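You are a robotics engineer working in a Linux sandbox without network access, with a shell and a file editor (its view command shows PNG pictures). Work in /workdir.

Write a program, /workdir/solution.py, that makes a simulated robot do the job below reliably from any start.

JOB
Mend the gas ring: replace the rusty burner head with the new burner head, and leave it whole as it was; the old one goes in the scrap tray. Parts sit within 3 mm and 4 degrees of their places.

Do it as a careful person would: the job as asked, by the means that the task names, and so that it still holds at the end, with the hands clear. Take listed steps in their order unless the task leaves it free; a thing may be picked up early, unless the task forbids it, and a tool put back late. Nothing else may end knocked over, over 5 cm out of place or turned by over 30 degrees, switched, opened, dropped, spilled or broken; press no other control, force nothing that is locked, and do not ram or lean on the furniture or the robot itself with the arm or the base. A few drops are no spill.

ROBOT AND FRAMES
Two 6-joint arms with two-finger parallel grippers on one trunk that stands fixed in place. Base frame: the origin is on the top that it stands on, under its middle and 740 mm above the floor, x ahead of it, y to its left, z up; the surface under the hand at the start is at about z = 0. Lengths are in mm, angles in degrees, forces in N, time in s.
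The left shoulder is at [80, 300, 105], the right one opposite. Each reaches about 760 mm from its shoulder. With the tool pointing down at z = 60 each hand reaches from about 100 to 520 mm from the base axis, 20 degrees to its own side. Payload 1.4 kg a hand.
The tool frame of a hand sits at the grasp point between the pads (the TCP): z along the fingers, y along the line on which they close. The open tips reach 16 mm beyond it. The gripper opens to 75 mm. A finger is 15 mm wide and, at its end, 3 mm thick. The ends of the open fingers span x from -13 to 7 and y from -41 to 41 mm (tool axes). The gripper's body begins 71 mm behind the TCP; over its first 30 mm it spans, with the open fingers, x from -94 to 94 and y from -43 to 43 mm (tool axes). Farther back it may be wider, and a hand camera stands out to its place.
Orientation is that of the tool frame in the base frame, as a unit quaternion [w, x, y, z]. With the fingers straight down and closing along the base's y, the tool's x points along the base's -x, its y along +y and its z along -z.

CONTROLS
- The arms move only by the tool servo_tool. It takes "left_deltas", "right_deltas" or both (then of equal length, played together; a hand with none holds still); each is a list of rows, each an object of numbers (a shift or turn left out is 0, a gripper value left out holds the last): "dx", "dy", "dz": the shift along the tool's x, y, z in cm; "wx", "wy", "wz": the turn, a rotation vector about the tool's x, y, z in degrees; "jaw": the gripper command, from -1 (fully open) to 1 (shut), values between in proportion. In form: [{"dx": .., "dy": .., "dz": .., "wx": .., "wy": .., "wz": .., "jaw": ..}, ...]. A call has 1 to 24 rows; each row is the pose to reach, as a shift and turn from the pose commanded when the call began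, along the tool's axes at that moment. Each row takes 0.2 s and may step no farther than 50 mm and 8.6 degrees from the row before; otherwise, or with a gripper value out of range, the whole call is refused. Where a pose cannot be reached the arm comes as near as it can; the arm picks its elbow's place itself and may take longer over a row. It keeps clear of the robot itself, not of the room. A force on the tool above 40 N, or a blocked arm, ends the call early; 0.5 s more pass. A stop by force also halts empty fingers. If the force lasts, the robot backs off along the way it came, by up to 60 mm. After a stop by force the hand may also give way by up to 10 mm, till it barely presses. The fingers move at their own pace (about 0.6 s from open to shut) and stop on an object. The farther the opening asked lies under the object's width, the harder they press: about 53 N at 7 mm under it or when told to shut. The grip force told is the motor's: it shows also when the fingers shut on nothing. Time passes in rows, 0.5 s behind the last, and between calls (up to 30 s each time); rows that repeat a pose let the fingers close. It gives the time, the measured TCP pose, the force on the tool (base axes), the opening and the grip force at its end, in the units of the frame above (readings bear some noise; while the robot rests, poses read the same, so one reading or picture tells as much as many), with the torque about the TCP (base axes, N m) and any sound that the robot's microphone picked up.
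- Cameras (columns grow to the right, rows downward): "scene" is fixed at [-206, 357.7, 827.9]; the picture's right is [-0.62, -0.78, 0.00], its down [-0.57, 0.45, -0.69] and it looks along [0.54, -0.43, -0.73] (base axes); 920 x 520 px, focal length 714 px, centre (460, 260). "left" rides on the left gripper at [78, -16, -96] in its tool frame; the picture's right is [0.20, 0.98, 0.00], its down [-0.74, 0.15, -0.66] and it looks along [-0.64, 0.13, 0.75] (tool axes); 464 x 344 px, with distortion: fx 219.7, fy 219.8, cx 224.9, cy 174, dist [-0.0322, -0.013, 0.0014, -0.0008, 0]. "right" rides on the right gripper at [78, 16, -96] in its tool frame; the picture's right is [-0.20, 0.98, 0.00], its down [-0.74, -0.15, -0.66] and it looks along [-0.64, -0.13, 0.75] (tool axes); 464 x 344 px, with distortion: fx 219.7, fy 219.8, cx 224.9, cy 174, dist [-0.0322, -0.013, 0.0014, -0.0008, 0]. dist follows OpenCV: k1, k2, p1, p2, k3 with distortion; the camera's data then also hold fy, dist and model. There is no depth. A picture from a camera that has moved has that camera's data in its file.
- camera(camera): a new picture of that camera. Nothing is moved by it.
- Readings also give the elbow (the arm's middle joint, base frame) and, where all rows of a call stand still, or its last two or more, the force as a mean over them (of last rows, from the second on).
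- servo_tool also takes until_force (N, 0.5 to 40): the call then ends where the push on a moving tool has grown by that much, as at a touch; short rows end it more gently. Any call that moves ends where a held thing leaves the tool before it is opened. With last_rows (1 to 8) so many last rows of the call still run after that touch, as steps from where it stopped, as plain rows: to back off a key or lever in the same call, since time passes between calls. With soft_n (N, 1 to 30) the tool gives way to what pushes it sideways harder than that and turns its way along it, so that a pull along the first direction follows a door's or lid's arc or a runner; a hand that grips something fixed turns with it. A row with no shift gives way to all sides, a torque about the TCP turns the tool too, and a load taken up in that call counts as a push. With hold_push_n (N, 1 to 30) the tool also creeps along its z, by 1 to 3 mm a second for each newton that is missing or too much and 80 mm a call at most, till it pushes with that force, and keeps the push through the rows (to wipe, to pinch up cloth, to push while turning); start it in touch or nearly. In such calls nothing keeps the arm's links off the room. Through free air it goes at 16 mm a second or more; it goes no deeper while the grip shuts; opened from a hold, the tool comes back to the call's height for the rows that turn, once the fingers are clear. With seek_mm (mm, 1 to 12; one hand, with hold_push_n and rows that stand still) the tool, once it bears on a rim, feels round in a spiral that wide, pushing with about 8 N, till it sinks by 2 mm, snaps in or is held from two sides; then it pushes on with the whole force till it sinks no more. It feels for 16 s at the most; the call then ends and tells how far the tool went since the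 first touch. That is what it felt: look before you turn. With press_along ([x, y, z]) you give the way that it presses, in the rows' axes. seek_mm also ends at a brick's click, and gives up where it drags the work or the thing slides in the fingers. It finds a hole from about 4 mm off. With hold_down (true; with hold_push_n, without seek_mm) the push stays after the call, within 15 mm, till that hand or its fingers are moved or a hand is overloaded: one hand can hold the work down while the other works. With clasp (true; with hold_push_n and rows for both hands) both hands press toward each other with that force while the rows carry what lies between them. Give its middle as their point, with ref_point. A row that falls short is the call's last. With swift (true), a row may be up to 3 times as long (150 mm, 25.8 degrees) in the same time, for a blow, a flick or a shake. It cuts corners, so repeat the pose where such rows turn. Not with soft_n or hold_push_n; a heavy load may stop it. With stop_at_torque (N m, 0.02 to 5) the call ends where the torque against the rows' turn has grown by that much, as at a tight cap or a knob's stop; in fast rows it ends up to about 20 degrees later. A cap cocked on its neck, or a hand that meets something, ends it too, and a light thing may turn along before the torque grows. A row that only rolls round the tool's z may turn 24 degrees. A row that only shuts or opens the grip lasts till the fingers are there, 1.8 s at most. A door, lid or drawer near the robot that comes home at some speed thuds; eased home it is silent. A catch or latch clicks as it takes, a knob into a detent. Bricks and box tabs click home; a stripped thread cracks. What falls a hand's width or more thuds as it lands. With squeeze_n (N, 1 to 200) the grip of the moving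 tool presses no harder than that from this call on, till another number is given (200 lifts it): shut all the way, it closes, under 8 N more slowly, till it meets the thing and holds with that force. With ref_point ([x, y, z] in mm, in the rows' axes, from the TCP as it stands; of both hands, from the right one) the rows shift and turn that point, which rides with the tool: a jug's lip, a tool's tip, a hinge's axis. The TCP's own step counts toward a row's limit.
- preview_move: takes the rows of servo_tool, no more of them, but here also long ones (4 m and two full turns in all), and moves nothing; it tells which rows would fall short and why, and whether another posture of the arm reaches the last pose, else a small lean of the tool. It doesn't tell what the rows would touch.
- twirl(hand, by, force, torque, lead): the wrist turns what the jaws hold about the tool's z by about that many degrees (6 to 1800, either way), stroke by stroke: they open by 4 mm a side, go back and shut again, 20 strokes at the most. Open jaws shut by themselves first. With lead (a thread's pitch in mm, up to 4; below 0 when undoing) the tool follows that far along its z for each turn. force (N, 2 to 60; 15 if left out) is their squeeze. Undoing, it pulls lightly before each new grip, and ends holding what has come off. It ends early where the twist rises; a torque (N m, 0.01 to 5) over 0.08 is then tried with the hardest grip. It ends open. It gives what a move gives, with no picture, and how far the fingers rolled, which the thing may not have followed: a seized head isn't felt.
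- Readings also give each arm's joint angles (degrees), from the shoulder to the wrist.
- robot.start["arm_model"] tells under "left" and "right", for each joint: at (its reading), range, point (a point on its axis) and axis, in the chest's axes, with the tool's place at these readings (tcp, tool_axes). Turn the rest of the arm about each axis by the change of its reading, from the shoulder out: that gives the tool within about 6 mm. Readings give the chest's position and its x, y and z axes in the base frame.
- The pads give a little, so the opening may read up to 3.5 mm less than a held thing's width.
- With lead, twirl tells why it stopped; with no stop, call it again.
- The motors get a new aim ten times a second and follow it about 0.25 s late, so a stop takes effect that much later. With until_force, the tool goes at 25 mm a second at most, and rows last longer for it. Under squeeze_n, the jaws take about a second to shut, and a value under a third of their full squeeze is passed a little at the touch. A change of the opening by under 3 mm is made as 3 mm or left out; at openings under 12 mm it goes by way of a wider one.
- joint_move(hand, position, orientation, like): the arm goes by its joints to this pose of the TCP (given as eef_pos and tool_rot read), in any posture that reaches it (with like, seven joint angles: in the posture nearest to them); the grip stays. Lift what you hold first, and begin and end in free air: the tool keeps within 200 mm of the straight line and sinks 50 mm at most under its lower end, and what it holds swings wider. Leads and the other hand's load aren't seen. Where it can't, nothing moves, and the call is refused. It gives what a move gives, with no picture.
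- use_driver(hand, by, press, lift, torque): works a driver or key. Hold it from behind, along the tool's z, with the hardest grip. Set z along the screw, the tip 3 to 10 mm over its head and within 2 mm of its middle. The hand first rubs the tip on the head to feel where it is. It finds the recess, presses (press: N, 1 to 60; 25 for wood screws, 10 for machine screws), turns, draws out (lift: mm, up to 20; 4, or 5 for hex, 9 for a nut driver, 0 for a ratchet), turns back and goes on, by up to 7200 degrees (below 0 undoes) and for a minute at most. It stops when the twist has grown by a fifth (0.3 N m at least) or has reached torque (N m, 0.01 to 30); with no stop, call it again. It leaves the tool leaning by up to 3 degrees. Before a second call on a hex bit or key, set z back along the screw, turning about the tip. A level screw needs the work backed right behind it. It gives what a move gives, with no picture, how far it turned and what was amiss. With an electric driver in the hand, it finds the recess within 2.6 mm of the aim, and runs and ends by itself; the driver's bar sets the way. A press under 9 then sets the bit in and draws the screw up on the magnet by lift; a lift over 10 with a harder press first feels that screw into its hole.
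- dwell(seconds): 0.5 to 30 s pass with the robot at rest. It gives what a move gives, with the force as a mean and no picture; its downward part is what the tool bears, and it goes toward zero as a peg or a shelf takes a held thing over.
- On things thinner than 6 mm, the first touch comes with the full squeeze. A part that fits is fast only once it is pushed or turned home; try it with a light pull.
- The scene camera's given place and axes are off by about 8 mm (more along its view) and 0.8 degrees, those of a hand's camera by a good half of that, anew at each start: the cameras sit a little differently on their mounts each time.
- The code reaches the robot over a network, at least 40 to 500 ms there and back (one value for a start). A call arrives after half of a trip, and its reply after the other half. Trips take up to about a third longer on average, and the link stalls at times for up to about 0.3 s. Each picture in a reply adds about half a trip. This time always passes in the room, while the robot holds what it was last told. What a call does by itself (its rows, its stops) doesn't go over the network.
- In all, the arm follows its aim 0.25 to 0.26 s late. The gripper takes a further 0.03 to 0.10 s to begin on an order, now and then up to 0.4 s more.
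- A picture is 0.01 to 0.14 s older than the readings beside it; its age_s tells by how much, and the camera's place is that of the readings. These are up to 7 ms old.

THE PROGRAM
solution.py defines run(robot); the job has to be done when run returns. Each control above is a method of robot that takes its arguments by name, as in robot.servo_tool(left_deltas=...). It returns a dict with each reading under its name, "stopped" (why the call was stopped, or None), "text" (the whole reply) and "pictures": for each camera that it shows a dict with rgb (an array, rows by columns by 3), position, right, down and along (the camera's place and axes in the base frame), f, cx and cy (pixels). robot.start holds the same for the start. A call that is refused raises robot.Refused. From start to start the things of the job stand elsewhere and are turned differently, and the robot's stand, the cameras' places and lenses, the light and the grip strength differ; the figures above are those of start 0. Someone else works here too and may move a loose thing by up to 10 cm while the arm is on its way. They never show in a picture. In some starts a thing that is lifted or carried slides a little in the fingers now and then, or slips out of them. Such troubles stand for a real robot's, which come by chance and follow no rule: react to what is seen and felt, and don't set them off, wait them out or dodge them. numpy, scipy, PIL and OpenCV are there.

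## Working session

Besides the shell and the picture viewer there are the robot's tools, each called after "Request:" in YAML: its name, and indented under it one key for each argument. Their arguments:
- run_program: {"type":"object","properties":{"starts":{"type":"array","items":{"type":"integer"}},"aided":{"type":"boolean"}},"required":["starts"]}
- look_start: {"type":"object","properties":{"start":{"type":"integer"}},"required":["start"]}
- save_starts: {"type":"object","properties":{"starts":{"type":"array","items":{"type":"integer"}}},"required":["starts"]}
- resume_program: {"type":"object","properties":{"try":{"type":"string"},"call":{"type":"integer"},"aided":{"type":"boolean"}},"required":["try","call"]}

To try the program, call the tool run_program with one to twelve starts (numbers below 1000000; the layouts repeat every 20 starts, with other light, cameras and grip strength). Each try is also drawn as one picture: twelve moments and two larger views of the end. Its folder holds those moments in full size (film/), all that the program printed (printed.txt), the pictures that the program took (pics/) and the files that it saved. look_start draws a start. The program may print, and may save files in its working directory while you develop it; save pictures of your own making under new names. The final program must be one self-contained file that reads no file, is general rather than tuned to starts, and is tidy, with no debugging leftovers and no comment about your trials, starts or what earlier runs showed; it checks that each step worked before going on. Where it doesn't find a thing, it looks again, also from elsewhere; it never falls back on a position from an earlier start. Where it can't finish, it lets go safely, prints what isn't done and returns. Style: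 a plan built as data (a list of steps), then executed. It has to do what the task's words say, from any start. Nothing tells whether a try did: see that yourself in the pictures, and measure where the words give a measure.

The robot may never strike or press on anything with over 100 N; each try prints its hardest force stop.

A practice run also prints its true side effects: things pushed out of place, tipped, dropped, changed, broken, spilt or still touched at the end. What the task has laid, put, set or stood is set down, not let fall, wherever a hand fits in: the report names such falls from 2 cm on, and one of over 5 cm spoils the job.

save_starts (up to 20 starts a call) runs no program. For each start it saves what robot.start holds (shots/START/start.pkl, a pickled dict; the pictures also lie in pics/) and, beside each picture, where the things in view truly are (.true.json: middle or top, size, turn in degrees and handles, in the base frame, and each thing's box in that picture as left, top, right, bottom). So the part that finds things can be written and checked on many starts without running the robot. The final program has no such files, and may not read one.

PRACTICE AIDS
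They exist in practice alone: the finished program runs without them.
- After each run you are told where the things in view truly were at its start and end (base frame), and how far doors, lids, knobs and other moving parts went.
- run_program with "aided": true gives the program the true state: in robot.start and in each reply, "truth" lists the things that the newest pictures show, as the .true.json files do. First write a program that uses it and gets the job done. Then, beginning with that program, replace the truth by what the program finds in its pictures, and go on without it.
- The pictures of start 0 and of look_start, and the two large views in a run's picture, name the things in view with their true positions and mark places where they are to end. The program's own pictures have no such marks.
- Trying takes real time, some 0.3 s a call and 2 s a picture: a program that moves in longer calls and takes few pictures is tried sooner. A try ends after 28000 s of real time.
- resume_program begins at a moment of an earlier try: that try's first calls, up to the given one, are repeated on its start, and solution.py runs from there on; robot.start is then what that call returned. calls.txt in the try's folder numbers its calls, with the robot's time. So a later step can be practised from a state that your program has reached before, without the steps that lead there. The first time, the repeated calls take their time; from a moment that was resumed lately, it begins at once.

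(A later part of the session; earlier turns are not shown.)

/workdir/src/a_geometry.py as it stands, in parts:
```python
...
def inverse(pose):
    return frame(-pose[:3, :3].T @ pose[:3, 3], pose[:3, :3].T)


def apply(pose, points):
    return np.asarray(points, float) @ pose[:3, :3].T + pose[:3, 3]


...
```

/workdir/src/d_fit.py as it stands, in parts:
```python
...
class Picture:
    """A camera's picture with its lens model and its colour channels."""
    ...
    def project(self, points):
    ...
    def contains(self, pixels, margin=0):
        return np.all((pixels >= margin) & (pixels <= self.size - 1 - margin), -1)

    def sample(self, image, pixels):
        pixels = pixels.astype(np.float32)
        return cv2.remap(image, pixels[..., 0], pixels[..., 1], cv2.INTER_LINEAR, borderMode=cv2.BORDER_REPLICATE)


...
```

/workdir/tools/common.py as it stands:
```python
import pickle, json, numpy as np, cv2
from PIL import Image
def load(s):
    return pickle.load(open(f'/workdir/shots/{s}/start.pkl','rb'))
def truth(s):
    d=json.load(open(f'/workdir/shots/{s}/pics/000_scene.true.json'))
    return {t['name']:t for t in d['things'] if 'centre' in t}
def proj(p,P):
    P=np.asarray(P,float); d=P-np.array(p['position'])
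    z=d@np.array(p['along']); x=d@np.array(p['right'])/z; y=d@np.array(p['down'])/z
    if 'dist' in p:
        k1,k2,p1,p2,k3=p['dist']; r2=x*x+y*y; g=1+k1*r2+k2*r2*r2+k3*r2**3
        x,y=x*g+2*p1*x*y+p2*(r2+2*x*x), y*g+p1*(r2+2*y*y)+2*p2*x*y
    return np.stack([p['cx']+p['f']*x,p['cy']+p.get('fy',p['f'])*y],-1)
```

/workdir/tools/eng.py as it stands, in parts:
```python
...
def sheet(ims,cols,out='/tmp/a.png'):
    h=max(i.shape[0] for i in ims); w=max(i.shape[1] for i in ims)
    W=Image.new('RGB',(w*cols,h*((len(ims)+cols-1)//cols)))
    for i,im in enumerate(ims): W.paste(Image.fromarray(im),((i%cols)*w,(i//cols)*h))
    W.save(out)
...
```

```bash
cd /workdir && cat src/d_fit.py src/e_arm.py
```

```text
# ---------------------------------------------------------------- fitting shapes to pictures

class Picture:
    """A camera's picture with its lens model and its colour channels."""

    def __init__(self, data):
        self.rgb = np.asarray(data["rgb"], np.float32)
        self.size = np.array(self.rgb.shape[1::-1])
        self.focal = np.array([data["f"], data.get("fy", data["f"])])
        self.centre = np.array([data["cx"], data["cy"]]) - 0.5
        self.lens = np.array(data.get("dist", np.zeros(5)), float)
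        axes = np.column_stack([data["right"], data["down"], data["along"]])
        self.told = frame(data["position"], Rotation.from_matrix(axes).as_matrix())
        red, green, blue = np.moveaxis(self.rgb, 2, 0)
        light = (red + green + blue) / 3
        self.channels = np.dstack([light, (red + green) / 2 - blue, 1.5 * (red - green)])
        self.channels[..., 1:] = cv2.GaussianBlur(self.channels[..., 1:], (0, 0), 0.6)

    def project(self, points):
        depth = np.maximum(points[..., 2], 1.0)
        x, y = points[..., 0] / depth, points[..., 1] / depth
        k1, k2, p1, p2, k3 = self.lens
        r2 = np.minimum(x * x + y * y, 2.5)
        gain = 1 + r2 * (k1 + r2 * (k2 + r2 * k3))
        bent = [x * gain + 2 * p1 * x * y + p2 * (r2 + 2 * x * x), y * gain + 2 * p2 * x * y + p1 * (r2 + 2 * y * y)]
        return np.stack(bent, -1) * self.focal + self.centre

    def rays(self, pixels):
        pixels = np.asarray(pixels, float)
        rays = np.concatenate([(pixels - self.centre) / self.focal, np.ones_like(pixels[..., :1])], -1)
        for _ in range(5):
            rays[..., :2] += (pixels - self.project(rays)) / self.focal
        return unit(rays)

    def contains(self, pixels, margin=0):
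        return np.all((pixels >= margin) & (pixels <= self.size - 1 - margin), -1)

    def sample(self, image, pixels):
        pixels = pixels.astype(np.float32)
        return cv2.remap(image, pixels[..., 0], pixels[..., 1], cv2.INTER_LINEAR, borderMode=cv2.BORDER_REPLICATE)


def visible_edges(picture, shape, pose, others=()):
    """Indices of the edge samples that show; poses are in the camera's frame."""
    edges = shape.edges
    points, face_a, face_b = edges[:, :3], edges[:, 6:9], edges[:, 9:12]
    eye = inverse(pose)[:3, 3]
    rays, length = unit(eye - points), np.linalg.norm(eye - points, axis=1)
    front_a, front_b = np.sum(face_a * rays, 1), np.sum(face_b * rays, 1)
    shown = np.where(edges[:, 14] > 0, front_a * front_b < 0, np.minimum(front_a, front_b) > 0.2)
    seen = apply(pose, points)
    shown &= (seen[:, 2] > 20) & picture.contains(picture.project(seen), 3)
    index = np.flatnonzero(shown)
    starts, rays, length = (points + 0.6 * unit(face_a + face_b))[index], rays[index], length[index]
    hidden = shape.blocks_rays(starts, rays, length)
    dark = (edges[index, 12] == BRIGHTNESS) & (edges[index, 13] > 0) & (edges[index, 14] > 0)
    if dark.any() and shape.blocks:
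        hidden[dark] |= shape.blocks_rays(starts[dark], -rays[dark], 1e3, only_dark=True)
    for other, other_pose in others:
        relative = inverse(other_pose) @ pose
        hidden |= other.blocks_rays(apply(relative, starts), rays @ relative[:3, :3].T, length)
    return index[~hidden]


def edge_pixels(picture, edges, pose):
    """Where edge samples lie in the picture, and their outward normals there."""
    pixels = picture.project(apply(pose, edges[:, :3]))
    along = unit(picture.project(apply(pose, edges[:, :3] + 0.2 * edges[:, 3:6])) - pixels)
    normals = along[:, ::-1] * [1, -1]
    outward = picture.project(apply(pose, edges[:, :3] + 0.2 * (edges[:, 6:9] + edges[:, 9:12]))) - pixels
    return pixels, normals * np.where(np.sum(normals * outward, 1) < 0, -1, 1)[:, None]


def find_steps(picture, edges, pixels, normals, window):
    """Offset (px, along the normal) and contrast of the best colour step near each sample."""
    offsets = np.arange(-window - 1.5, window + 1.6, 0.5)
    lines = pixels[:, None] + offsets[:, None] * normals[:, None]
    across = (normals[:, ::-1] * [1, -1])[:, None]
    profiles = sum(picture.sample(picture.channels, lines + side * across) for side in (-1, 0, 1)) / 3
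    rows = np.arange(len(edges))
    values = profiles[rows, :, edges[:, 12].astype(int)]
    slope = (values[:, 4:] + values[:, 3:-1] - values[:, 1:-3] - values[:, :-4]) / 2
    slope = np.where(edges[:, 13:14] == 0, np.abs(slope), slope * edges[:, 13:14])
    contrast = (slope / (profiles[:, 2:-2, 0] + 25))[:, 1:-1]
    before, here, after = slope[:, :-2], slope[:, 1:-1], slope[:, 2:]
    offsets = offsets[3:-3]
    merit = np.sqrt(contrast.clip(0, 0.5)) * np.exp(-0.5 * (offsets / (0.8 * window)) ** 2)
    merit *= (here >= before) & (here > after)
    best = merit.argmax(1)
    a, b, c = before[rows, best], here[rows, best], after[rows, best]
    fine = 0.25 * (c - a) / np.maximum(2 * b - a - c, 1e-3)
    return offsets[best] + fine.clip(-0.3, 0.3), np.where(merit[rows, best] > 0, contrast[rows, best], 0)


def strength(contrast):
    return np.clip((contrast - 0.035) / 0.09, 0, 1)


@dataclass
class Fit:
    pose: np.ndarray     # of the part, in the camera's frame
    score: float         # share of the expected edge that is there
    count: int           # number of edge samples in view
    weight: np.ndarray   # information matrix of the pose, in the part's axes


def refine(picture, shape, pose, spread, others=(), windows=(5, 4, 3, 2, 2, 1.5), prior=None):
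    """Fit a shape's pose; spread is how far (mm, degrees, in its axes) it may lie from the prior."""
    prior = pose if prior is None else prior
    stiffness = np.diag(1 / np.asarray(spread, float) ** 2)
    probes = [nudge(0.01 * axis) for axis in np.eye(6)]
    for number, window in enumerate(windows):
        if number % 3 == 0:
            edges = shape.edges[visible_edges(picture, shape, pose, others)]
            if len(edges) < 12:
                return Fit(pose, 0.0, len(edges), np.zeros((6, 6)))
        pixels, normals = edge_pixels(picture, edges, pose)
        offsets, contrast = find_steps(picture, edges, pixels, normals, window)
        slopes = np.column_stack([
            np.sum((picture.project(apply(pose @ probe, edges[:, :3])) - pixels) * normals, 1) / 0.01
            for probe in probes])
        astray, step = nudge_of(inverse(prior) @ pose), np.zeros(6)
        for scale in (0.6, 0.4, 0.3, 0.3):
            weights = strength(contrast) / (1 + ((offsets - slopes @ step) / (scale * window)) ** 2) ** 2
            weight = slopes.T @ (slopes * weights[:, None])
            step = np.linalg.solve(weight + stiffness, slopes.T @ (weights * offsets) - stiffness @ astray)
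        pose = pose @ nudge(step)
    agree = strength(contrast) * np.exp(-0.5 * ((offsets - slopes @ step) / 0.7) ** 2)
    return Fit(pose, float(agree.mean()), len(edges), weight)


def slide(picture, shape, pose, radius, others=(), tries=3):
    """The poses, slid across the picture by up to radius px, at which the edges agree best."""
    edges = shape.edges[visible_edges(picture, shape, pose, others)]
    if len(edges) < 12:
        return [pose]
    edges = edges[::len(edges) // 300 + 1]
    pixels, normals = edge_pixels(picture, edges, pose)
    soft = cv2.GaussianBlur(picture.channels, (0, 0), 1.3)
    slopes = np.stack(np.gradient(soft, axis=(1, 0)), -1) / (soft[..., :1, None] + 25)
    span = np.arange(-radius, radius + 1, 2)
    grid = np.stack(np.meshgrid(span, span), -1).reshape(-1, 2)
    spots = np.round(pixels[:, None] + grid).astype(int)
    column, row = np.moveaxis(spots.clip(0, picture.size - 1), 2, 0)
    slope = np.sum(slopes[row, column, edges[:, 12:13].astype(int)] * normals[:, None], -1)
    slope = np.where(edges[:, 13:14] == 0, 0.5 * np.abs(slope), slope * edges[:, 13:14])
    merit = (slope.clip(-0.02, 0.06) * picture.contains(spots)).mean(0)
    middle = apply(pose, edges[:, :3].mean(0))
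    poses = []
    for _ in range(tries):
        best = grid[merit.argmax()]
        merit[np.abs(grid - best).max(1) <= 6] = -1
        ray = picture.rays(picture.project(middle) + best)
        poses.append(shifted(pose, ray * np.linalg.norm(middle) - middle))
    return poses


def search(picture, shape, pose, spread, radius, others=(), tries=3):
    """Best fit of a shape that is expected within radius px of a pose."""
    starts = slide(picture, shape, pose, radius, others, tries)
    fits = [refine(picture, shape, start, spread, others, prior=pose) for start in starts]
    best = max(fits, key=lambda fit: fit.score * np.sqrt(fit.count))
    return refine(picture, shape, best.pose, spread, others, (3, 2, 1.5, 1.5), pose)


# ---------------------------------------------------------------- the arms

class Failure(Exception):
    """A step did not work."""


def hand_down(yaw, lean=0.0, roll=0.0):
    """Fingers down, facing that way and leaning forward by lean."""
    return Rotation.from_euler("ZYX", [yaw, -lean, roll], degrees=True).as_matrix() @ np.diag([-1.0, 1.0, -1.0])


class Arm:
    """One arm. Its poses are true ones: the readings, corrected by what its camera has seen."""

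    def __init__(self, robot, side, readings):
        self.robot, self.side, self.readings = robot, side, readings
        model = robot.start["arm_model"][side]
        chest = np.array(robot.start["chest position"])
        self.used = np.linalg.norm(model["axis"], axis=1) > 0.5
        self.zero, self.limits = np.array(model["at"])[self.used], np.array(model["range"])[self.used]
        self.pivots = np.array(model["point"])[self.used] + chest
        self.axes = unit(np.array(model["axis"])[self.used])
        self.tool = frame(model["tcp"] + chest, Rotation.from_matrix(np.transpose(model["tool_axes"])).as_matrix())
        self.base = self.pivots[0] * [1, 1, 0]
        # Six joint offsets, then a nudge of the tool; and their covariance.
        self.error = np.zeros(12)
        self.doubt = np.diag(np.square([1.5, 1.0, 1.0, 2.0, 2.0, 2.0, 2.5, 2.5, 2.5, 1.0, 1.0, 1.0]))
        self.mount = inverse(self.told_pose()) @ Picture(robot.start["pictures"][side]).told

    # -- readings

    def read(self, name):
        return self.readings[f"{self.side}_{name}"]

    def joints(self):
        return np.array(self.read("joint angles"))[self.used]

    def told_pose(self):
        return frame(self.read("eef_pos"), Rotation.from_quat(np.roll(self.read("tool_rot"), -1)).as_matrix())

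    def pose(self, error=None):
        error = self.error if error is None else error
        return self._bent(self.told_pose(), self.joints(), error[:6]) @ nudge(error[6:])

    def bearing(self, point):
        return heading(np.asarray(point)[:2] - self.base[:2])

    # -- kinematics

    def _chain(self, joints):
        """The tool's pose at these joint angles, and its rates (mm and degrees per degree)."""
        link, pivots, axes = np.eye(4), [], []
        for pivot, axis, spin in zip(self.pivots, self.axes, turn(self.axes * (joints - self.zero)[:, None])):
            pivots.append(apply(link, pivot))
            axes.append(link[:3, :3] @ axis)
            link = link @ frame(pivot - spin @ pivot, spin)
        pose = link @ self.tool
        return pose, np.hstack([np.radians(np.cross(axes, pose[:3, 3] - pivots)), axes]).T

    def _bent(self, pose, joints, offsets):
        change = self._chain(joints)[1] @ offsets
        return frame(pose[:3, 3] + change[:3], turn(change[3:]) @ pose[:3, :3])

    def _solve(self, goal):
        """Joint angles that give a pose, limits aside; None if it is out of reach."""
        joints, scale = self.zero.copy(), np.array([1, 1, 1, 3, 3, 3])
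        for _ in range(40):
            pose, rates = self._chain(joints)
            miss = scale * np.r_[goal[:3, 3] - pose[:3, 3], turn_of(goal[:3, :3] @ pose[:3, :3].T)]
            if np.linalg.norm(miss) < 0.3:
                return joints
            rates = rates * scale[:, None]
            step = np.linalg.solve(rates.T @ rates + 0.02 * np.eye(6), rates.T @ miss)
            joints += step * min(1, 25 / np.abs(step).max())
        return None

    def _to_told(self, goal):
        goal = goal @ inverse(nudge(self.error[6:]))
        joints = self._solve(goal)
        return self._bent(goal, self.joints() if joints is None else joints, -self.error[:6])

    def slack(self, goal):
        """Degrees that the tightest joint has left at a pose; below zero it cannot be reached."""
        joints = self._solve(self._to_told(goal))
        if joints is None:
            return -90.0
        return float(np.minimum(joints - self.limits[:, 0], self.limits[:, 1] - joints).min())

    # -- motion

    def _servo(self, rows, **options):
        reply = self.robot.servo_tool(**{f"{self.side}_deltas": rows}, **options)
        self.readings.update(reply)
        return reply["stopped"]

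    def travel(self, *goals, pace=25.0, **options):
        """Go through poses in straight lines, pace mm a row; returns why it stopped early, if it did."""
        path = [self.told_pose()]
        for goal in map(self._to_told, goals):
            start = path[-1]
            whole = nudge_of(inverse(start) @ goal)
            count = int(max(np.linalg.norm(whole[:3]) / pace, np.linalg.norm(whole[3:]) / 6)) + 1
            path += [start @ nudge(whole * (i + 1) / count) for i in range(count)]
        origin, path = path[0], path[1:]
        while path:
            steps = [nudge_of(inverse(origin) @ pose) / [10, 10, 10, 1, 1, 1] for pose in path[:24]]
            stopped = self._servo([dict(zip(("dx", "dy", "dz", "wx", "wy", "wz"), map(float, s))) for s in steps], **options)
            if stopped:
                return stopped
            origin, path = path[:24][-1], path[24:]
        return None

    def settle(self, goal, within=0.6, tries=4):
        """Creep onto a pose against the joints' friction; returns the distance left."""
        for attempt in range(tries + 1):
            miss = nudge_of(inverse(self.pose()) @ goal)
            left = max(np.linalg.norm(miss[:3]), np.linalg.norm(miss[3:]))
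            if left <= within or attempt == tries or self.travel(goal, pace=8):
                return left

    def jaws(self, gap, **options):
        """Ask for an opening; returns the one reached."""
        self._servo([{"jaw": float(np.clip(1 - gap / 37.6, -1, 1))}] * 2, **options)
        return self.read("finger_gap")

    # -- sight

    def snap(self):
        return Picture(self.robot.camera(camera=self.side)["pictures"][self.side])

    def camera(self):
        return self.pose() @ self.mount

    def hand_in_view(self):
        return make_hand(self.read("finger_gap")), inverse(self.mount)

    def calibrate(self, picture):
        """Find how the camera sits on the hand from the fingers in its picture."""
        fingers = make_fingers(self.read("finger_gap"))
        fit = search(picture, fingers, inverse(self.mount), [4, 4, 4, 0.3, 0.3, 0.3], 22)
        if fit.score > 0.7:
            self.mount = inverse(fit.pose)
        return fit.score > 0.7

    def learn(self, fit, expected):
        """Correct the arm by the fit of a thing that stands upright at a known height; returns its pose."""
        self.doubt[6:, 6:] += np.diag(np.square([0.6, 0.6, 0.6, 0.2, 0.2, 0.2]))
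        seen = self.camera() @ fit.pose
        start = np.r_[self.error, seen[:2, 3], heading(seen[:3, 0])]

        def standing(state):
            return upright([*state[12:14], expected[2, 3]], state[14])

        def miss(state):
            return nudge_of(inverse(self.pose(state[:12]) @ self.mount @ fit.pose) @ standing(state))

        floor = np.diag(np.square([0.1, 0.1, 0.2, 0.1, 0.1, 0.1]))
        trust = np.linalg.inv(9 * np.linalg.inv(fit.weight + 1e-4 * np.eye(6)) + floor)
        prior = 1e-4 * np.eye(15)
        prior[:12, :12] = np.linalg.inv(self.doubt)
        rates = np.column_stack([(miss(start + 0.01 * axis) - miss(start)) / 0.01 for axis in np.eye(15)])
        covariance = np.linalg.inv(prior + rates.T @ trust @ rates)
        state = start
        for _ in range(2):
            state = state - covariance @ (rates.T @ trust @ miss(state) + prior @ (state - start))
        self.error, self.doubt = state[:12], covariance[:12, :12]
        return standing(state)
```

```bash
cd /workdir && cat exp/x.py tools/mk.sh tools/eng.py && cat exp/e3.py && cat tools/cal_head.py
```

```text
import pickle
LOG=[]
np.set_printoptions(precision=1,suppress=True,linewidth=200)
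OUT=open('log.txt','w')
def say(*a): print(*a,file=OUT,flush=True)
class Rec:
    def __init__(s,r): s.r=r; s.start=r.start; s.Refused=r.Refused; s.truth=r.start.get('truth'); s.n=0; s.tag='pic'; LOG.append(('start',dict(r.start)))
    def __getattr__(s,k):
        def f(**kw):
            rep=getattr(s.r,k)(**kw); s.n+=1; LOG.append((s.tag if k=='camera' else k,rep)); s.truth=rep.get('truth',s.truth); return rep
        return f
    def T(s,name): return [t for t in s.truth if t['name']==name and 'centre' in t][0]
    def P(s,name):
        t=s.T(name); return upright([*t['centre'][:2],t['foot_top_z'][0]],t['yaw'])
    def show(s,name):
        t=s.T(name); say('   truth',name,t['centre'],t['yaw'],'tilt',t['tilt'],t['foot_top_z'])
def st(a,tag,goal=None):
    p=a.pose(); say(f'[{a.robot.n}]',tag,p[:3,3],'miss' if goal is not None else '',(np.r_[p[:3,3]-goal[:3,3],turn_of(p[:3,:3]@goal[:3,:3].T)] if goal is not None else ''),'F',a.read('force'),a.read('wrist_torque'),'gap',a.read('finger_gap'),a.read('grip_force'),a.readings.get('stopped'))
def look(a,shape,pose,radius=30,spread=(20,20,8,3,3,3),tag='pic',extra=()):
    a.robot.tag=tag; pic=a.snap(); c=inverse(a.camera())
    f=search(pic,shape,c@pose,spread,radius,[a.hand_in_view(),*extra]); p=a.learn(f,pose)
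    say(f'[{a.robot.n}] look',tag,'%.2f'%f.score,f.count,p[:3,3],'%.1f'%heading(p[:3,0]),'resid',nudge_of(inverse(p)@a.camera()@f.pose)); return p
def run(robot):
    try: main(Rec(robot))
    finally: pickle.dump(LOG,open('log.pkl','wb'))
#!/bin/bash
# experiment build: mk.sh exp/file.py
cd /workdir; cat src/[a-e]_*.py exp/x.py $1 > solution.py; python -m py_compile solution.py
import sys,glob,pickle,json
sys.path.insert(0,'/workdir/tools')
from PIL import Image
for _f in ('a_geometry','b_shapes','c_parts','d_fit','e_arm'):
    try: exec(open(f'/workdir/src/{_f}.py').read())
    except FileNotFoundError: pass
from common import load,truth
def draw(pic,items,sc=2,gam=0.65,crop=None):
    im=cv2.resize((255*(pic.rgb/255.)**gam).astype(np.uint8),None,fx=sc,fy=sc,interpolation=cv2.INTER_CUBIC)
    for shape,pose,others in items:
        e=shape.edges[visible_edges(pic,shape,pose,others)]
        if not len(e): continue
        px,n=edge_pixels(pic,e,pose); o,c=find_steps(pic,e,px,n,1.5)
        for u,oo,cc in zip(px,o,c):
            col=(0,255,0) if strength(cc)>0.4 and abs(oo)<0.8 else (255,0,0)
            x,y=np.round((u+0.5)*sc-0.5).astype(int); im[max(y,0):y+1+(sc>2),max(x,0):x+1+(sc>1)]=col
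    if crop is not None: im=im[crop[1]*sc:crop[3]*sc,crop[0]*sc:crop[2]*sc]
    return im
def sheet(ims,cols,out='/tmp/a.png'):
    h=max(i.shape[0] for i in ims); w=max(i.shape[1] for i in ims)
    W=Image.new('RGB',(w*cols,h*((len(ims)+cols-1)//cols)))
    for i,im in enumerate(ims): W.paste(Image.fromarray(im),((i%cols)*w,(i//cols)*h))
    W.save(out)
def toolpose(r,h):
    q=r[h+'_tool_rot']; return frame(r[h+'_eef_pos'],Rotation.from_quat([q[1],q[2],q[3],q[0]]).as_matrix())
def shots(run,tag=None):
    """(hand, Picture, reading dict, tag)"""
    last={}; out=[]
    for t,r in pickle.load(open(f'/workdir/runs/{run}/log.pkl','rb')):
        last={**last,**r}
        for h,p in r.get('pictures',{}).items():
            if tag is None or t==tag: out.append((h,Picture(p),last,t))
    return out
def bundle(build,dims,views,free,rounds=(5,4,3,2,2,1.5),dsig=3.0,verbose=True):
    """views: list of dict(pic,key,pose[dict key->pose shared],args,others). build(dims,*args)->Shape."""
    dims=dict(dims); d0=dict(dims); poses={v['key']:v['pose'] for v in views}; keys=list(poses); spread={v['key']:np.array(v.get('spread',[30]*3+[10]*3),float) for v in views}; p0=dict(poses)
    for w in rounds:
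        n=len(free)+6*len(keys); H=np.zeros((n,n)); g=np.zeros(n); cache={}; sc=[]
        for v in views:
            a=v.get('args',())
            if a not in cache: cache[a]=(build(dims,*a),[build({**dims,k:dims[k]+0.02},*a) for k in free])
            sh,alt=cache[a]; pic=v['pic']; pose=poses[v['key']]; pre=v.get('pre',np.eye(4))
            idx=visible_edges(pic,sh,pre@pose,v.get('others',())); e=sh.edges[idx]
            px,nr=edge_pixels(pic,e,pre@pose); o,c=find_steps(pic,e,px,nr,w); wt=strength(c)/(1+(o/(0.5*w))**2)**2
            J=[np.sum((pic.project(apply(pre@pose,s.edges[idx,:3]))-px)*nr,1)/0.02 for s in alt]+[np.sum((pic.project(apply(pre@pose@nudge(0.01*x),e[:,:3]))-px)*nr,1)/0.01 for x in np.eye(6)]
            J=np.array(J).T; k=len(free)+6*keys.index(v['key']); ii=np.r_[np.arange(len(free)),k+np.arange(6)].astype(int)
            H[np.ix_(ii,ii)]+=J.T@(J*wt[:,None]); g[ii]+=J.T@(wt*o); sc.append((strength(c)*np.exp(-0.5*(o/0.7)**2)).mean())
        for i,k in enumerate(free): H[i,i]+=1/dsig**2; g[i]-=(dims[k]-d0[k])/dsig**2
        for j,k in enumerate(keys):
            ii=len(free)+6*j+np.arange(6); H[ii,ii]+=1/spread[k]**2; g[ii]-=nudge_of(inverse(p0[k])@poses[k])/spread[k]**2
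        x=np.linalg.solve(H,g)
        for i,k in enumerate(free): dims[k]+=x[i]
        for j,k in enumerate(keys): poses[k]=poses[k]@nudge(x[len(free)+6*j:][:6])
    C=np.sqrt(np.diag(np.linalg.inv(H)))
    if verbose: print('score %.2f min %.2f'%(np.mean(sc),np.min(sc)),' '.join('%s=%.2f(%.2f)'%(k,dims[k],C[i]) for i,k in enumerate(free)))
    return dims,poses
ARM_MODEL={'left': {'at': [0.37, 25.71, 0.0, 76.12, 79.42, 89.75, 0.31], 'range': [[-148.0, 173.0], [-88.0, 118.0], [0.0, 0.0], [2.0, 175.0], [-88.0, 88.0], [2.0, 178.0], [-118.0, 118.0]], 'point': [[60.0, 300.0, -40.9], [80.0, 299.8, 0.0], [80.0, 299.8, 0.0], [194.5, 299.1, 237.9], [446.6, 297.5, 246.4], [484.5, 297.3, 171.5], [444.2, 297.4, 137.1]], 'axis': [[0.0, 0.0, -1.0], [0.0064, 1.0, 0.0], [0.0, 0.0, 0.0], [0.0064, 1.0, 0.0], [0.0064, 1.0, 0.0], [0.9997, -0.0064, -0.0218], [0.0218, 0.0043, 0.9998]], 'slides': [False, False, False, False, False, False, False], 'tcp': [397.4, 296.9, 7.1], 'tool_axes': [[-0.9998, 0.0009, 0.0218], [0.0008, 1.0, -0.0043], [-0.0218, -0.0043, -0.9998]]}, 'right': {'at': [0.4, 26.42, 0.0, 73.64, 81.63, 89.73, 0.23], 'range': [[-148.0, 173.0], [-88.0, 118.0], [0.0, 0.0], [2.0, 175.0], [-88.0, 88.0], [2.0, 178.0], [-118.0, 118.0]], 'point': [[60.0, -300.0, -40.9], [80.0, -299.8, 0.0], [80.0, -299.8, 0.0], [197.5, -299.0, 236.5], [449.2, -297.2, 252.8], [486.5, -297.0, 177.6], [446.0, -297.1, 143.5]], 'axis': [[0.0, 0.0, 1.0], [-0.007, 1.0, 0.0], [0.0, 0.0, 0.0], [-0.007, 1.0, 0.0], [-0.007, 1.0, 0.0], [-0.9995, -0.007, 0.0294], [-0.0295, 0.0045, -0.9996]], 'slides': [False, False, False, False, False, False, False], 'tcp': [398.1, -296.7, 13.9], 'tool_axes': [[-0.9996, -0.0031, 0.0295], [-0.0029, 1.0, 0.0046], [-0.0295, 0.0045, -0.9996]]}}

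def resumed(r,side):
    rep=r.dwell(seconds=0.5); rd=dict(rep); pic=r.camera(camera=side)
    r.start={**rep,'arm_model':ARM_MODEL,'pictures':pic['pictures']}
    a=Arm(r,side,rd); a.jaws(75); say('calibrated',a.calibrate(a.snap())); return a,rd
def main(r):
    a,rd=resumed(r,'left')
    S=upright([326,66,0],-60); whole=joined((make_stove(),0),(make_ring(),86))
    S=look(a,whole,S,30,(20,20,20,6,6,6),tag='nocap'); c=S[:3,3]; b=a.bearing(c)
    def take(off,z,gap0,whole,tag):
        nonlocal S
        a.jaws(gap0)
        for h in (20,10):
            G=frame(S[:3,3]+off*toward(b+90)+UP*z,hand_down(b))@frame([0,0,-16])
            a.settle(shifted(G,UP*h),tries=2); S=look(a,whole,S,6,tag=tag)
        G=frame(S[:3,3]+off*toward(b+90)+UP*z,hand_down(b))@frame([0,0,-16])
        a.travel(G,pace=4); a.settle(G,tries=2); a.jaws(0); st(a,'shut',G); return G
    def offsets(G,name,lift,offs):
        for d in offs:
            H=shifted(G,d*toward(b)); a.travel(shifted(a.pose(),UP*lift),pace=6); a.settle(shifted(H,UP*lift),0.4,3); r.show(name); r.tag='hover'; a.snap()
            a.travel(shifted(H,-UP*3),pace=3); st(a,'offset %g'%d,H); a.snap(); r.show(name)
    G=take(32,95.3,28,whole,'nocap'); offsets(G,'flame ring',14,(2,3,4.5))
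    a.travel(shifted(a.pose(),UP*25)); spot=np.array([400,235,0.]); b2=a.bearing(spot); G2=frame(spot+32*toward(b2+90)+UP*25.3,hand_down(b2))
    a.travel(shifted(G2,UP*110),shifted(G2,UP*10)); r.tag='ringheld'; a.snap(); say(a.travel(shifted(G2,-UP*12),until_force=5)); st(a,'touch',G2); a.snap(); r.show('flame ring'); a.jaws(28); st(a,'open',G2)
    a.travel(shifted(G2,UP*20)); a.jaws(75); r.tag='ring'
    for du,z,lean in ((0,60,0),(-40,50,0),(-70,30,10),(-95,22,25),(-20,110,0)):
        a.travel(frame(spot+du*toward(b2)+UP*z,hand_down(b2,lean))); a.snap()
    r.show('flame ring')
    whole=joined((make_stove(),0),(make_head(RUST),62))
    a.travel(shifted(a.pose(),UP*30),frame(c-40*toward(b)+140*UP,hand_down(b,3))); S=look(a,whole,S,12,tag='rusty')
    G=take(0,87,62,whole,'rusty'); offsets(G,'rusty burner head',24,(2,3,4.5))
    a.travel(shifted(a.pose(),UP*35)); spot=np.array([290,250,0.]); b2=a.bearing(spot); G2=frame(spot+UP*41,hand_down(b2))
    a.travel(shifted(G2,UP*95),shifted(G2,UP*10)); r.tag='headheld'; a.snap(); say(a.travel(shifted(G2,-UP*12),until_force=5)); st(a,'touch',G2); a.snap(); r.show('rusty burner head'); a.jaws(75); st(a,'open',G2)
    a.travel(shifted(G2,UP*20)); r.tag='head'
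    for du,z,lean in ((0,70,0),(-40,60,0),(-60,60,15),(-20,135,0)):
        a.travel(frame(spot+du*toward(b2)+UP*z,hand_down(b2,lean))); a.snap()
    for du,z,lean in ((-40,140,3),(0,125,0),(-30,100,0),(-70,100,15),(0,100,0),(0,150,10)):
        a.travel(frame(c+du*toward(b)+z*UP,hand_down(b,lean))); S=look(a,make_stove(),S,12,tag='bare')
from pm import *
np.set_printoptions(precision=1,suppress=True,linewidth=150)
def head(d):
    return Shape().lathe([(d['bi'],0),(d['bo'],0),(d['bo'],d['f0']),(d['fo'],d['f0']),(d['fo'],d['f1']),(d['co'],d['f1']),(d['co'],d['top']),(d['bi'],d['top'])],{1:STEEL,3:STEEL,4:STEEL,7:PALE},{7:ANY,6:ANY,5:ANY})
H=dict(bi=12,bo=26,f0=20,f1=24,fo=36,co=22.5,top=33)
d=load(0); M=calib(Picture(d['pictures']['right']),'right',75); t=truth(0)['new burner head']; S=upright([*t['centre'][:2],0]); views=[]
for i,(h,pic,r,tag) in enumerate(shots('002_start0','pic')):
    if h=='right':
        T=toolpose(r,h); f=search(pic,head(H),inverse(T@M)@S,[20,20,8,3,3,.01],30); views.append(dict(pic=pic,key=i,pose=f.pose,spread=[10,10,10,2,2,.01],T=T))
H,poses=bundle(head,H,views,['bi','bo','f0','co','top'])
for v in views: print(nudge_of(v['T']@M@poses[v['key']]))
sheet([draw(v['pic'],[(head(H),poses[v['key']],())],4,crop=(170,y,290,y+100)) for v,y in zip(views,(35,58,120,125))],4)
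```

View /workdir/start0/pics/000_scene.png

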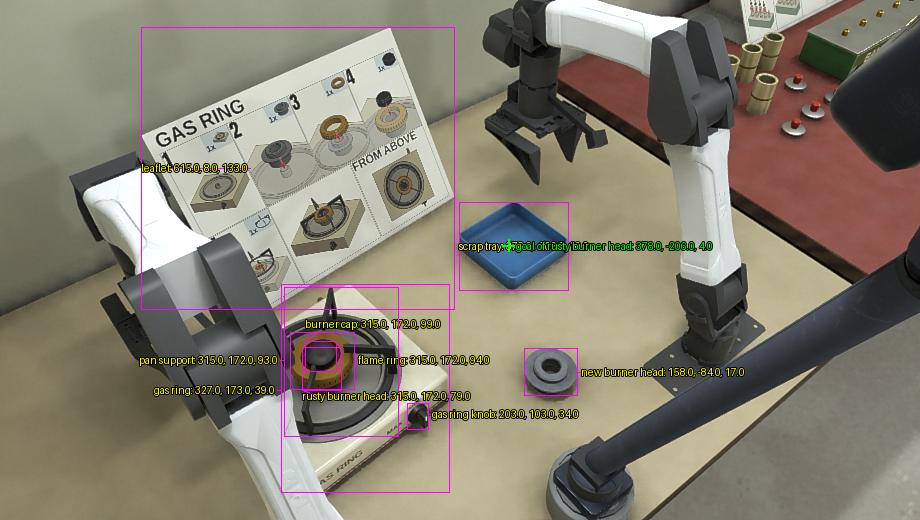

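```bash
cd /workdir && cat tools/common.py tools/mont.py && ls shots/0 shots/0/pics && cat shots/0/pics/000_scene.true.json | head -c 5000; ls runs runs/006_start1 | head -50
```

```text
import pickle, json, numpy as np, cv2
from PIL import Image
def load(s):
    return pickle.load(open(f'/workdir/shots/{s}/start.pkl','rb'))
def truth(s):
    d=json.load(open(f'/workdir/shots/{s}/pics/000_scene.true.json'))
    return {t['name']:t for t in d['things'] if 'centre' in t}
def proj(p,P):
    P=np.asarray(P,float); d=P-np.array(p['position'])
    z=d@np.array(p['along']); x=d@np.array(p['right'])/z; y=d@np.array(p['down'])/z
    if 'dist' in p:
        k1,k2,p1,p2,k3=p['dist']; r2=x*x+y*y; g=1+k1*r2+k2*r2*r2+k3*r2**3
        x,y=x*g+2*p1*x*y+p2*(r2+2*x*x), y*g+p1*(r2+2*y*y)+2*p2*x*y
    return np.stack([p['cx']+p['f']*x,p['cy']+p.get('fy',p['f'])*y],-1)
import sys
from PIL import Image, ImageDraw
# mont.py out scale cols files...
out,sc,cols=sys.argv[1],float(sys.argv[2]),int(sys.argv[3]); fs=sys.argv[4:]
ims=[Image.open(f).convert('RGB') for f in fs]
w,h=int(ims[0].width*sc),int(ims[0].height*sc)
W=Image.new('RGB',(w*cols,h*((len(ims)+cols-1)//cols)))
for i,(f,im) in enumerate(zip(fs,ims)):
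    im=im.resize((w,h),Image.LANCZOS); ImageDraw.Draw(im).text((3,h-13),'/'.join(f.split('/')[-3::2]),fill=(255,255,0)); W.paste(im,((i%cols)*w,(i//cols)*h))
W.save(out)
shots/0:
pics
start.pkl

shots/0/pics:
000_left.json
000_left.png
000_left.true.json
000_right.json
000_right.png
000_right.true.json
000_scene.json
000_scene.png
000_scene.true.json
{"time_s": 0.0, "things": [{"name": "gas ring", "centre": [327.0, 173.0, 39.0], "size": [240.0, 244.0, 78.0], "yaw": -85.0, "tilt": 0, "foot_top_z": [0.0, 78.0], "box": [281, 284, 449, 492]}, {"name": "new burner head", "centre": [158.0, -84.0, 17.0], "size": [72.0, 72.0, 33.0], "yaw": -86.0, "tilt": 0, "foot_top_z": [0.0, 33.0], "box": [524, 348, 577, 395]}, {"name": "flame ring", "centre": [315.0, 172.0, 94.0], "size": [80.0, 80.0, 15.0], "yaw": -85.0, "tilt": 0, "foot_top_z": [86.0, 101.0], "box": [290, 332, 354, 389]}, {"name": "burner cap", "centre": [315.0, 172.0, 99.0], "size": [38.0, 38.0, 22.0], "yaw": -85.0, "tilt": 0, "foot_top_z": [88.0, 110.0], "box": [305, 341, 336, 371]}, {"name": "pan support", "centre": [315.0, 172.0, 93.0], "size": [180.0, 180.0, 62.0], "yaw": -85.0, "tilt": 0, "foot_top_z": [62.0, 124.0], "box": [284, 287, 398, 436]}, {"name": "rusty burner head", "centre": [315.0, 172.0, 79.0], "size": [72.0, 72.0, 33.0], "yaw": -85.0, "tilt": 0, "foot_top_z": [62.0, 95.0], "box": [302, 347, 341, 390]}, {"name": "scrap tray", "top": [378.0, -206.0, 4.0], "size": [124.0, 124.0], "yaw": 93.0}, {"name": "scrap tray", "centre": [378.0, -206.0, 16.0], "size": [130.0, 130.0, 32.0], "yaw": 93.0, "tilt": 0, "foot_top_z": [0.0, 32.0], "box": [459, 202, 568, 290]}, {"name": "gas ring knob", "centre": [203.0, 103.0, 34.0], "handles": [[196.0, 102.0, 34.0]], "moves": "turns", "axis": [-1.0, -0.08, 0.0], "pivot": [210.0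, 103.0, 34.0], "now": 0.0, "shut_open": [0.0, 90.0], "box": [407, 403, 428, 429]}, {"name": "leaflet", "centre": [615.0, 8.0, 133.0], "size": [420.0, 193.0, 265.0], "yaw": -85.0, "tilt": 0, "foot_top_z": [0.0, 265.0], "box": [141, 27, 454, 309]}]}runs:
002_start0
003_start1
003_start18
003_start8
004_start1
005_start1
006_start1

runs/006_start1:
calls.txt
film
film.png
log.pkl
log.txt
pics
printed.txt
solution.py
```

```bash
cd /workdir && python tools/mont.py /tmp/m1.png 0.6 3 $(for i in 1 2 3 4 5 6 7 8 9; do echo shots/$i/pics/000_scene.png; done) && python tools/mont.py /tmp/m2.png 0.6 3 $(for i in 10 11 12 13 14 15 16 17 18 19; do echo shots/$i/pics/000_scene.png; done); python - <<'E'
import sys; sys.path.insert(0,'tools')
from common import *
for s in range(20):
    t=truth(s); d=load(s); p=d['pictures']['scene']
    print(s,'stove',t['pan support']['centre'][:2],t['gas ring']['yaw'],'new',t['new burner head']['centre'][:2],'tray',t['scrap tray']['centre'][:2],t['scrap tray']['yaw'],'leaf',t['leaflet']['centre'][:2],t['leaflet']['yaw'],'cam',np.round(p['position']),round(p['f']),p['rgb'].shape)
E
```

```text
0 stove [315.0, 172.0] -85.0 new [158.0, -84.0] tray [378.0, -206.0] 93.0 leaf [615.0, 8.0] -85.0 cam [-206.  358.  828.] 714 (520, 920, 3)
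1 stove [326.0, 66.0] -60.0 new [267.0, -199.0] tray [450.0, -299.0] -117.0 leaf [632.0, 132.0] -88.0 cam [-208. -996. 1459.] 714 (520, 920, 3)
2 stove [344.0, 112.0] -102.0 new [392.0, -127.0] tray [332.0, -348.0] -57.0 leaf [637.0, 88.0] -89.0 cam [-40. 291. 899.] 714 (520, 920, 3)
3 stove [244.0, 87.0] -123.0 new [320.0, -236.0] tray [239.0, -415.0] -91.0 leaf [537.0, -48.0] -91.0 cam [-191. -713.  667.] 602 (520, 920, 3)
4 stove [313.0, 204.0] -79.0 new [137.0, -149.0] tray [412.0, -192.0] -84.0 leaf [591.0, 139.0] -87.0 cam [-182. -880.  951.] 714 (520, 920, 3)
5 stove [275.0, 100.0] -116.0 new [381.0, -155.0] tray [421.0, -341.0] -89.0 leaf [582.0, 11.0] -95.0 cam [-41. 478. 852.] 714 (520, 920, 3)
6 stove [311.0, 128.0] -93.0 new [242.0, -69.0] tray [435.0, -235.0] -108.0 leaf [628.0, 90.0] -90.0 cam [-316. -896. 1433.] 714 (520, 920, 3)
7 stove [296.0, 128.0] -123.0 new [244.0, -164.0] tray [423.0, -245.0] -113.0 leaf [632.0, 70.0] -89.0 cam [-157.  380.  854.] 714 (520, 920, 3)
8 stove [255.0, 1.0] -47.0 new [470.0, -277.0] tray [520.0, -412.0] -88.0 leaf [589.0, 74.0] -84.0 cam [-54. 375. 956.] 555 (520, 920, 3)
9 stove [252.0, 100.0] -107.0 new [343.0, -162.0] tray [373.0, -311.0] -92.0 leaf [608.0, 0.0] -85.0 cam [-68. 524. 759.] 674 (520, 920, 3)
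10 stove [369.0, 97.0] -88.0 new [136.0, 3.0] tray [416.0, -308.0] 82.0 leaf [630.0, 34.0] -88.0 cam [-195. -756. 1156.] 714 (520, 920, 3)
11 stove [291.0, 97.0] -31.0 new [161.0, -125.0] tray [434.0, -329.0] -104.0 leaf [608.0, -2.0] -81.0 cam [ -70. -590.  895.] 714 (520, 920, 3)
12 stove [303.0, 219.0] -113.0 new [379.0, -14.0] tray [247.0, -238.0] -58.0 leaf [586.0, 100.0] -90.0 cam [ -88. -385.  858.] 573 (520, 920, 3)
13 stove [309.0, 109.0] -76.0 new [290.0, -115.0] tray [488.0, -207.0] -95.0 leaf [637.0, 97.0] -91.0 cam [-171. -487.  727.] 714 (520, 920, 3)
14 stove [303.0, 89.0] -68.0 new [446.0, -156.0] tray [439.0, -290.0] -82.0 leaf [589.0, 129.0] -89.0 cam [  50.  -22. 1047.] 714 (520, 920, 3)
15 stove [269.0, 257.0] -73.0 new [110.0, -14.0] tray [467.0, -214.0] -59.0 leaf [567.0, 113.0] -94.0 cam [-102.   20.  611.] 311 (520, 920, 3)
16 stove [278.0, 99.0] -51.0 new [335.0, -157.0] tray [507.0, -285.0] -110.0 leaf [594.0, 132.0] -92.0 cam [ -791. -1451.  1402.] 714 (520, 920, 3)
17 stove [297.0, 111.0] -113.0 new [197.0, -130.0] tray [433.0, -260.0] -100.0 leaf [622.0, 229.0] -88.0 cam [-287. -598.  628.] 714 (520, 920, 3)
18 stove [236.0, 21.0] -110.0 new [279.0, -221.0] tray [481.0, -292.0] -116.0 leaf [612.0, 151.0] -95.0 cam [ -664. -1049.  1140.] 714 (520, 920, 3)
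19 stove [288.0, 167.0] -98.0 new [165.0, -25.0] tray [319.0, -248.0] -80.0 leaf [609.0, 80.0] -89.0 cam [ -304. -1048.  1290.] 714 (520, 920, 3)
```

View /tmp/m1.png

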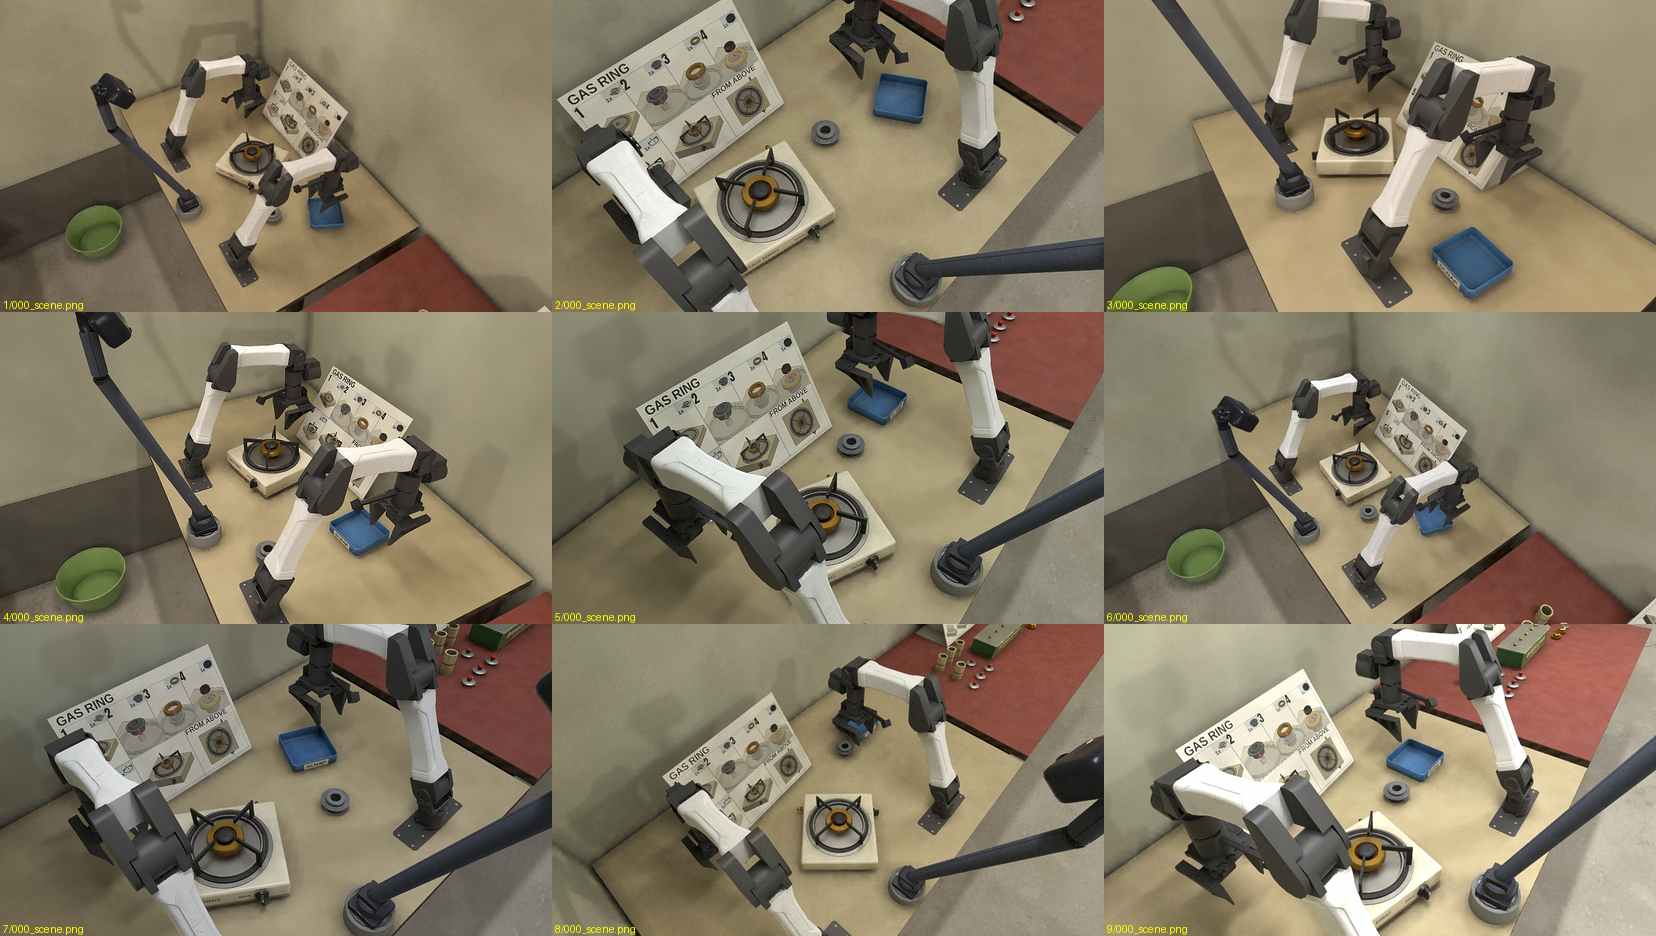

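View /tmp/m2.png

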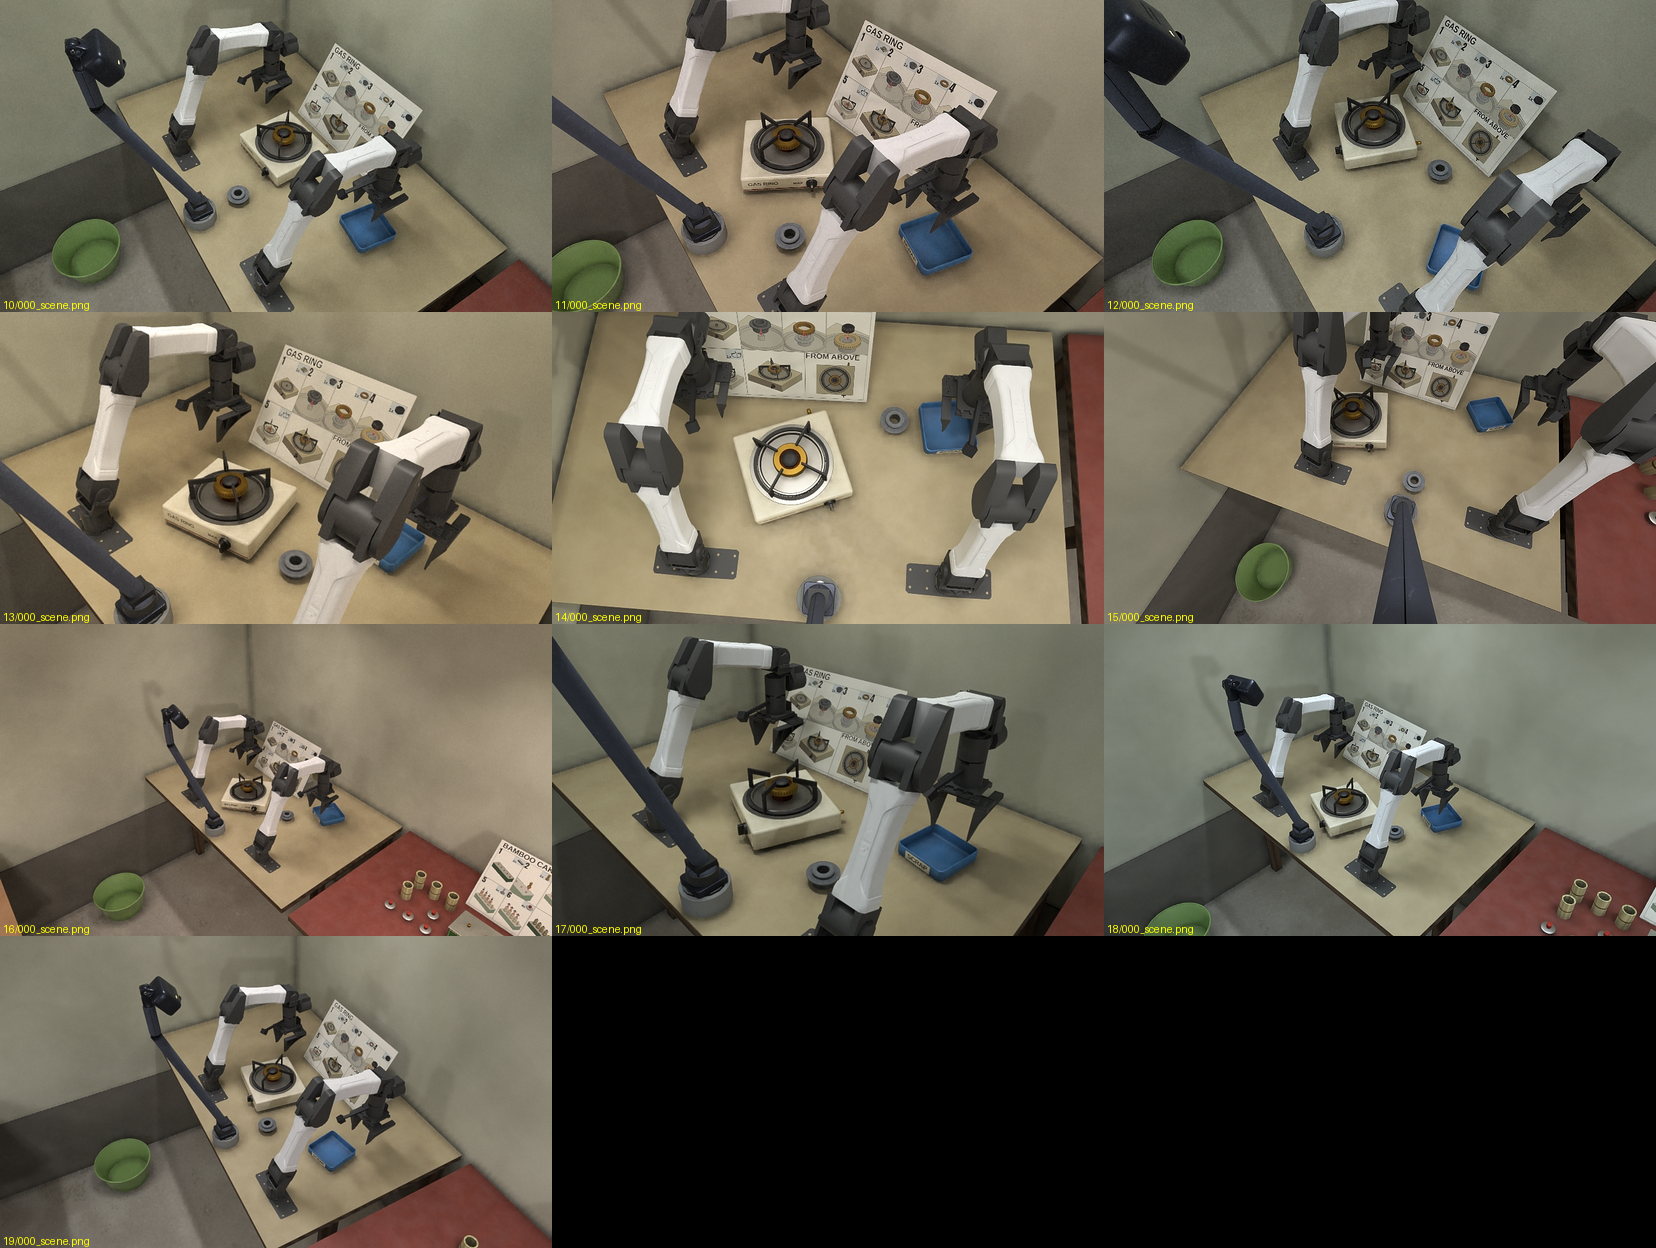

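```bash
cd /workdir && cat > tools/top.py <<'E'
from eng import *
ims=[]
xs=np.arange(850,-200,-4.); ys=np.arange(850,-750,-4.)
G=np.stack([*np.meshgrid(xs,ys,indexing='ij'),np.zeros((len(xs),len(ys)))],-1)
for s in range(20):
    p=Picture(load(s)['pictures']['scene']); px=p.project(apply(inverse(p.told),G)); im=p.sample(p.rgb,px)*p.contains(px)[...,None]
    im=np.ascontiguousarray(im.astype(np.uint8))
    for x in range(-200,850,100): im[int((850-x)/4)-1:int((850-x)/4),::4]=(255,255,0) if x else (255,0,0)
    for y in range(-700,850,100): im[::4,int((850-y)/4)]=(255,255,0) if y else (255,0,0)
    cv2.putText(im,str(s),(3,15),0,0.5,(255,255,255),1)
    ims.append(im)
sheet(ims,4)
E
cd tools && python top.py
```

```text
(no output)
```

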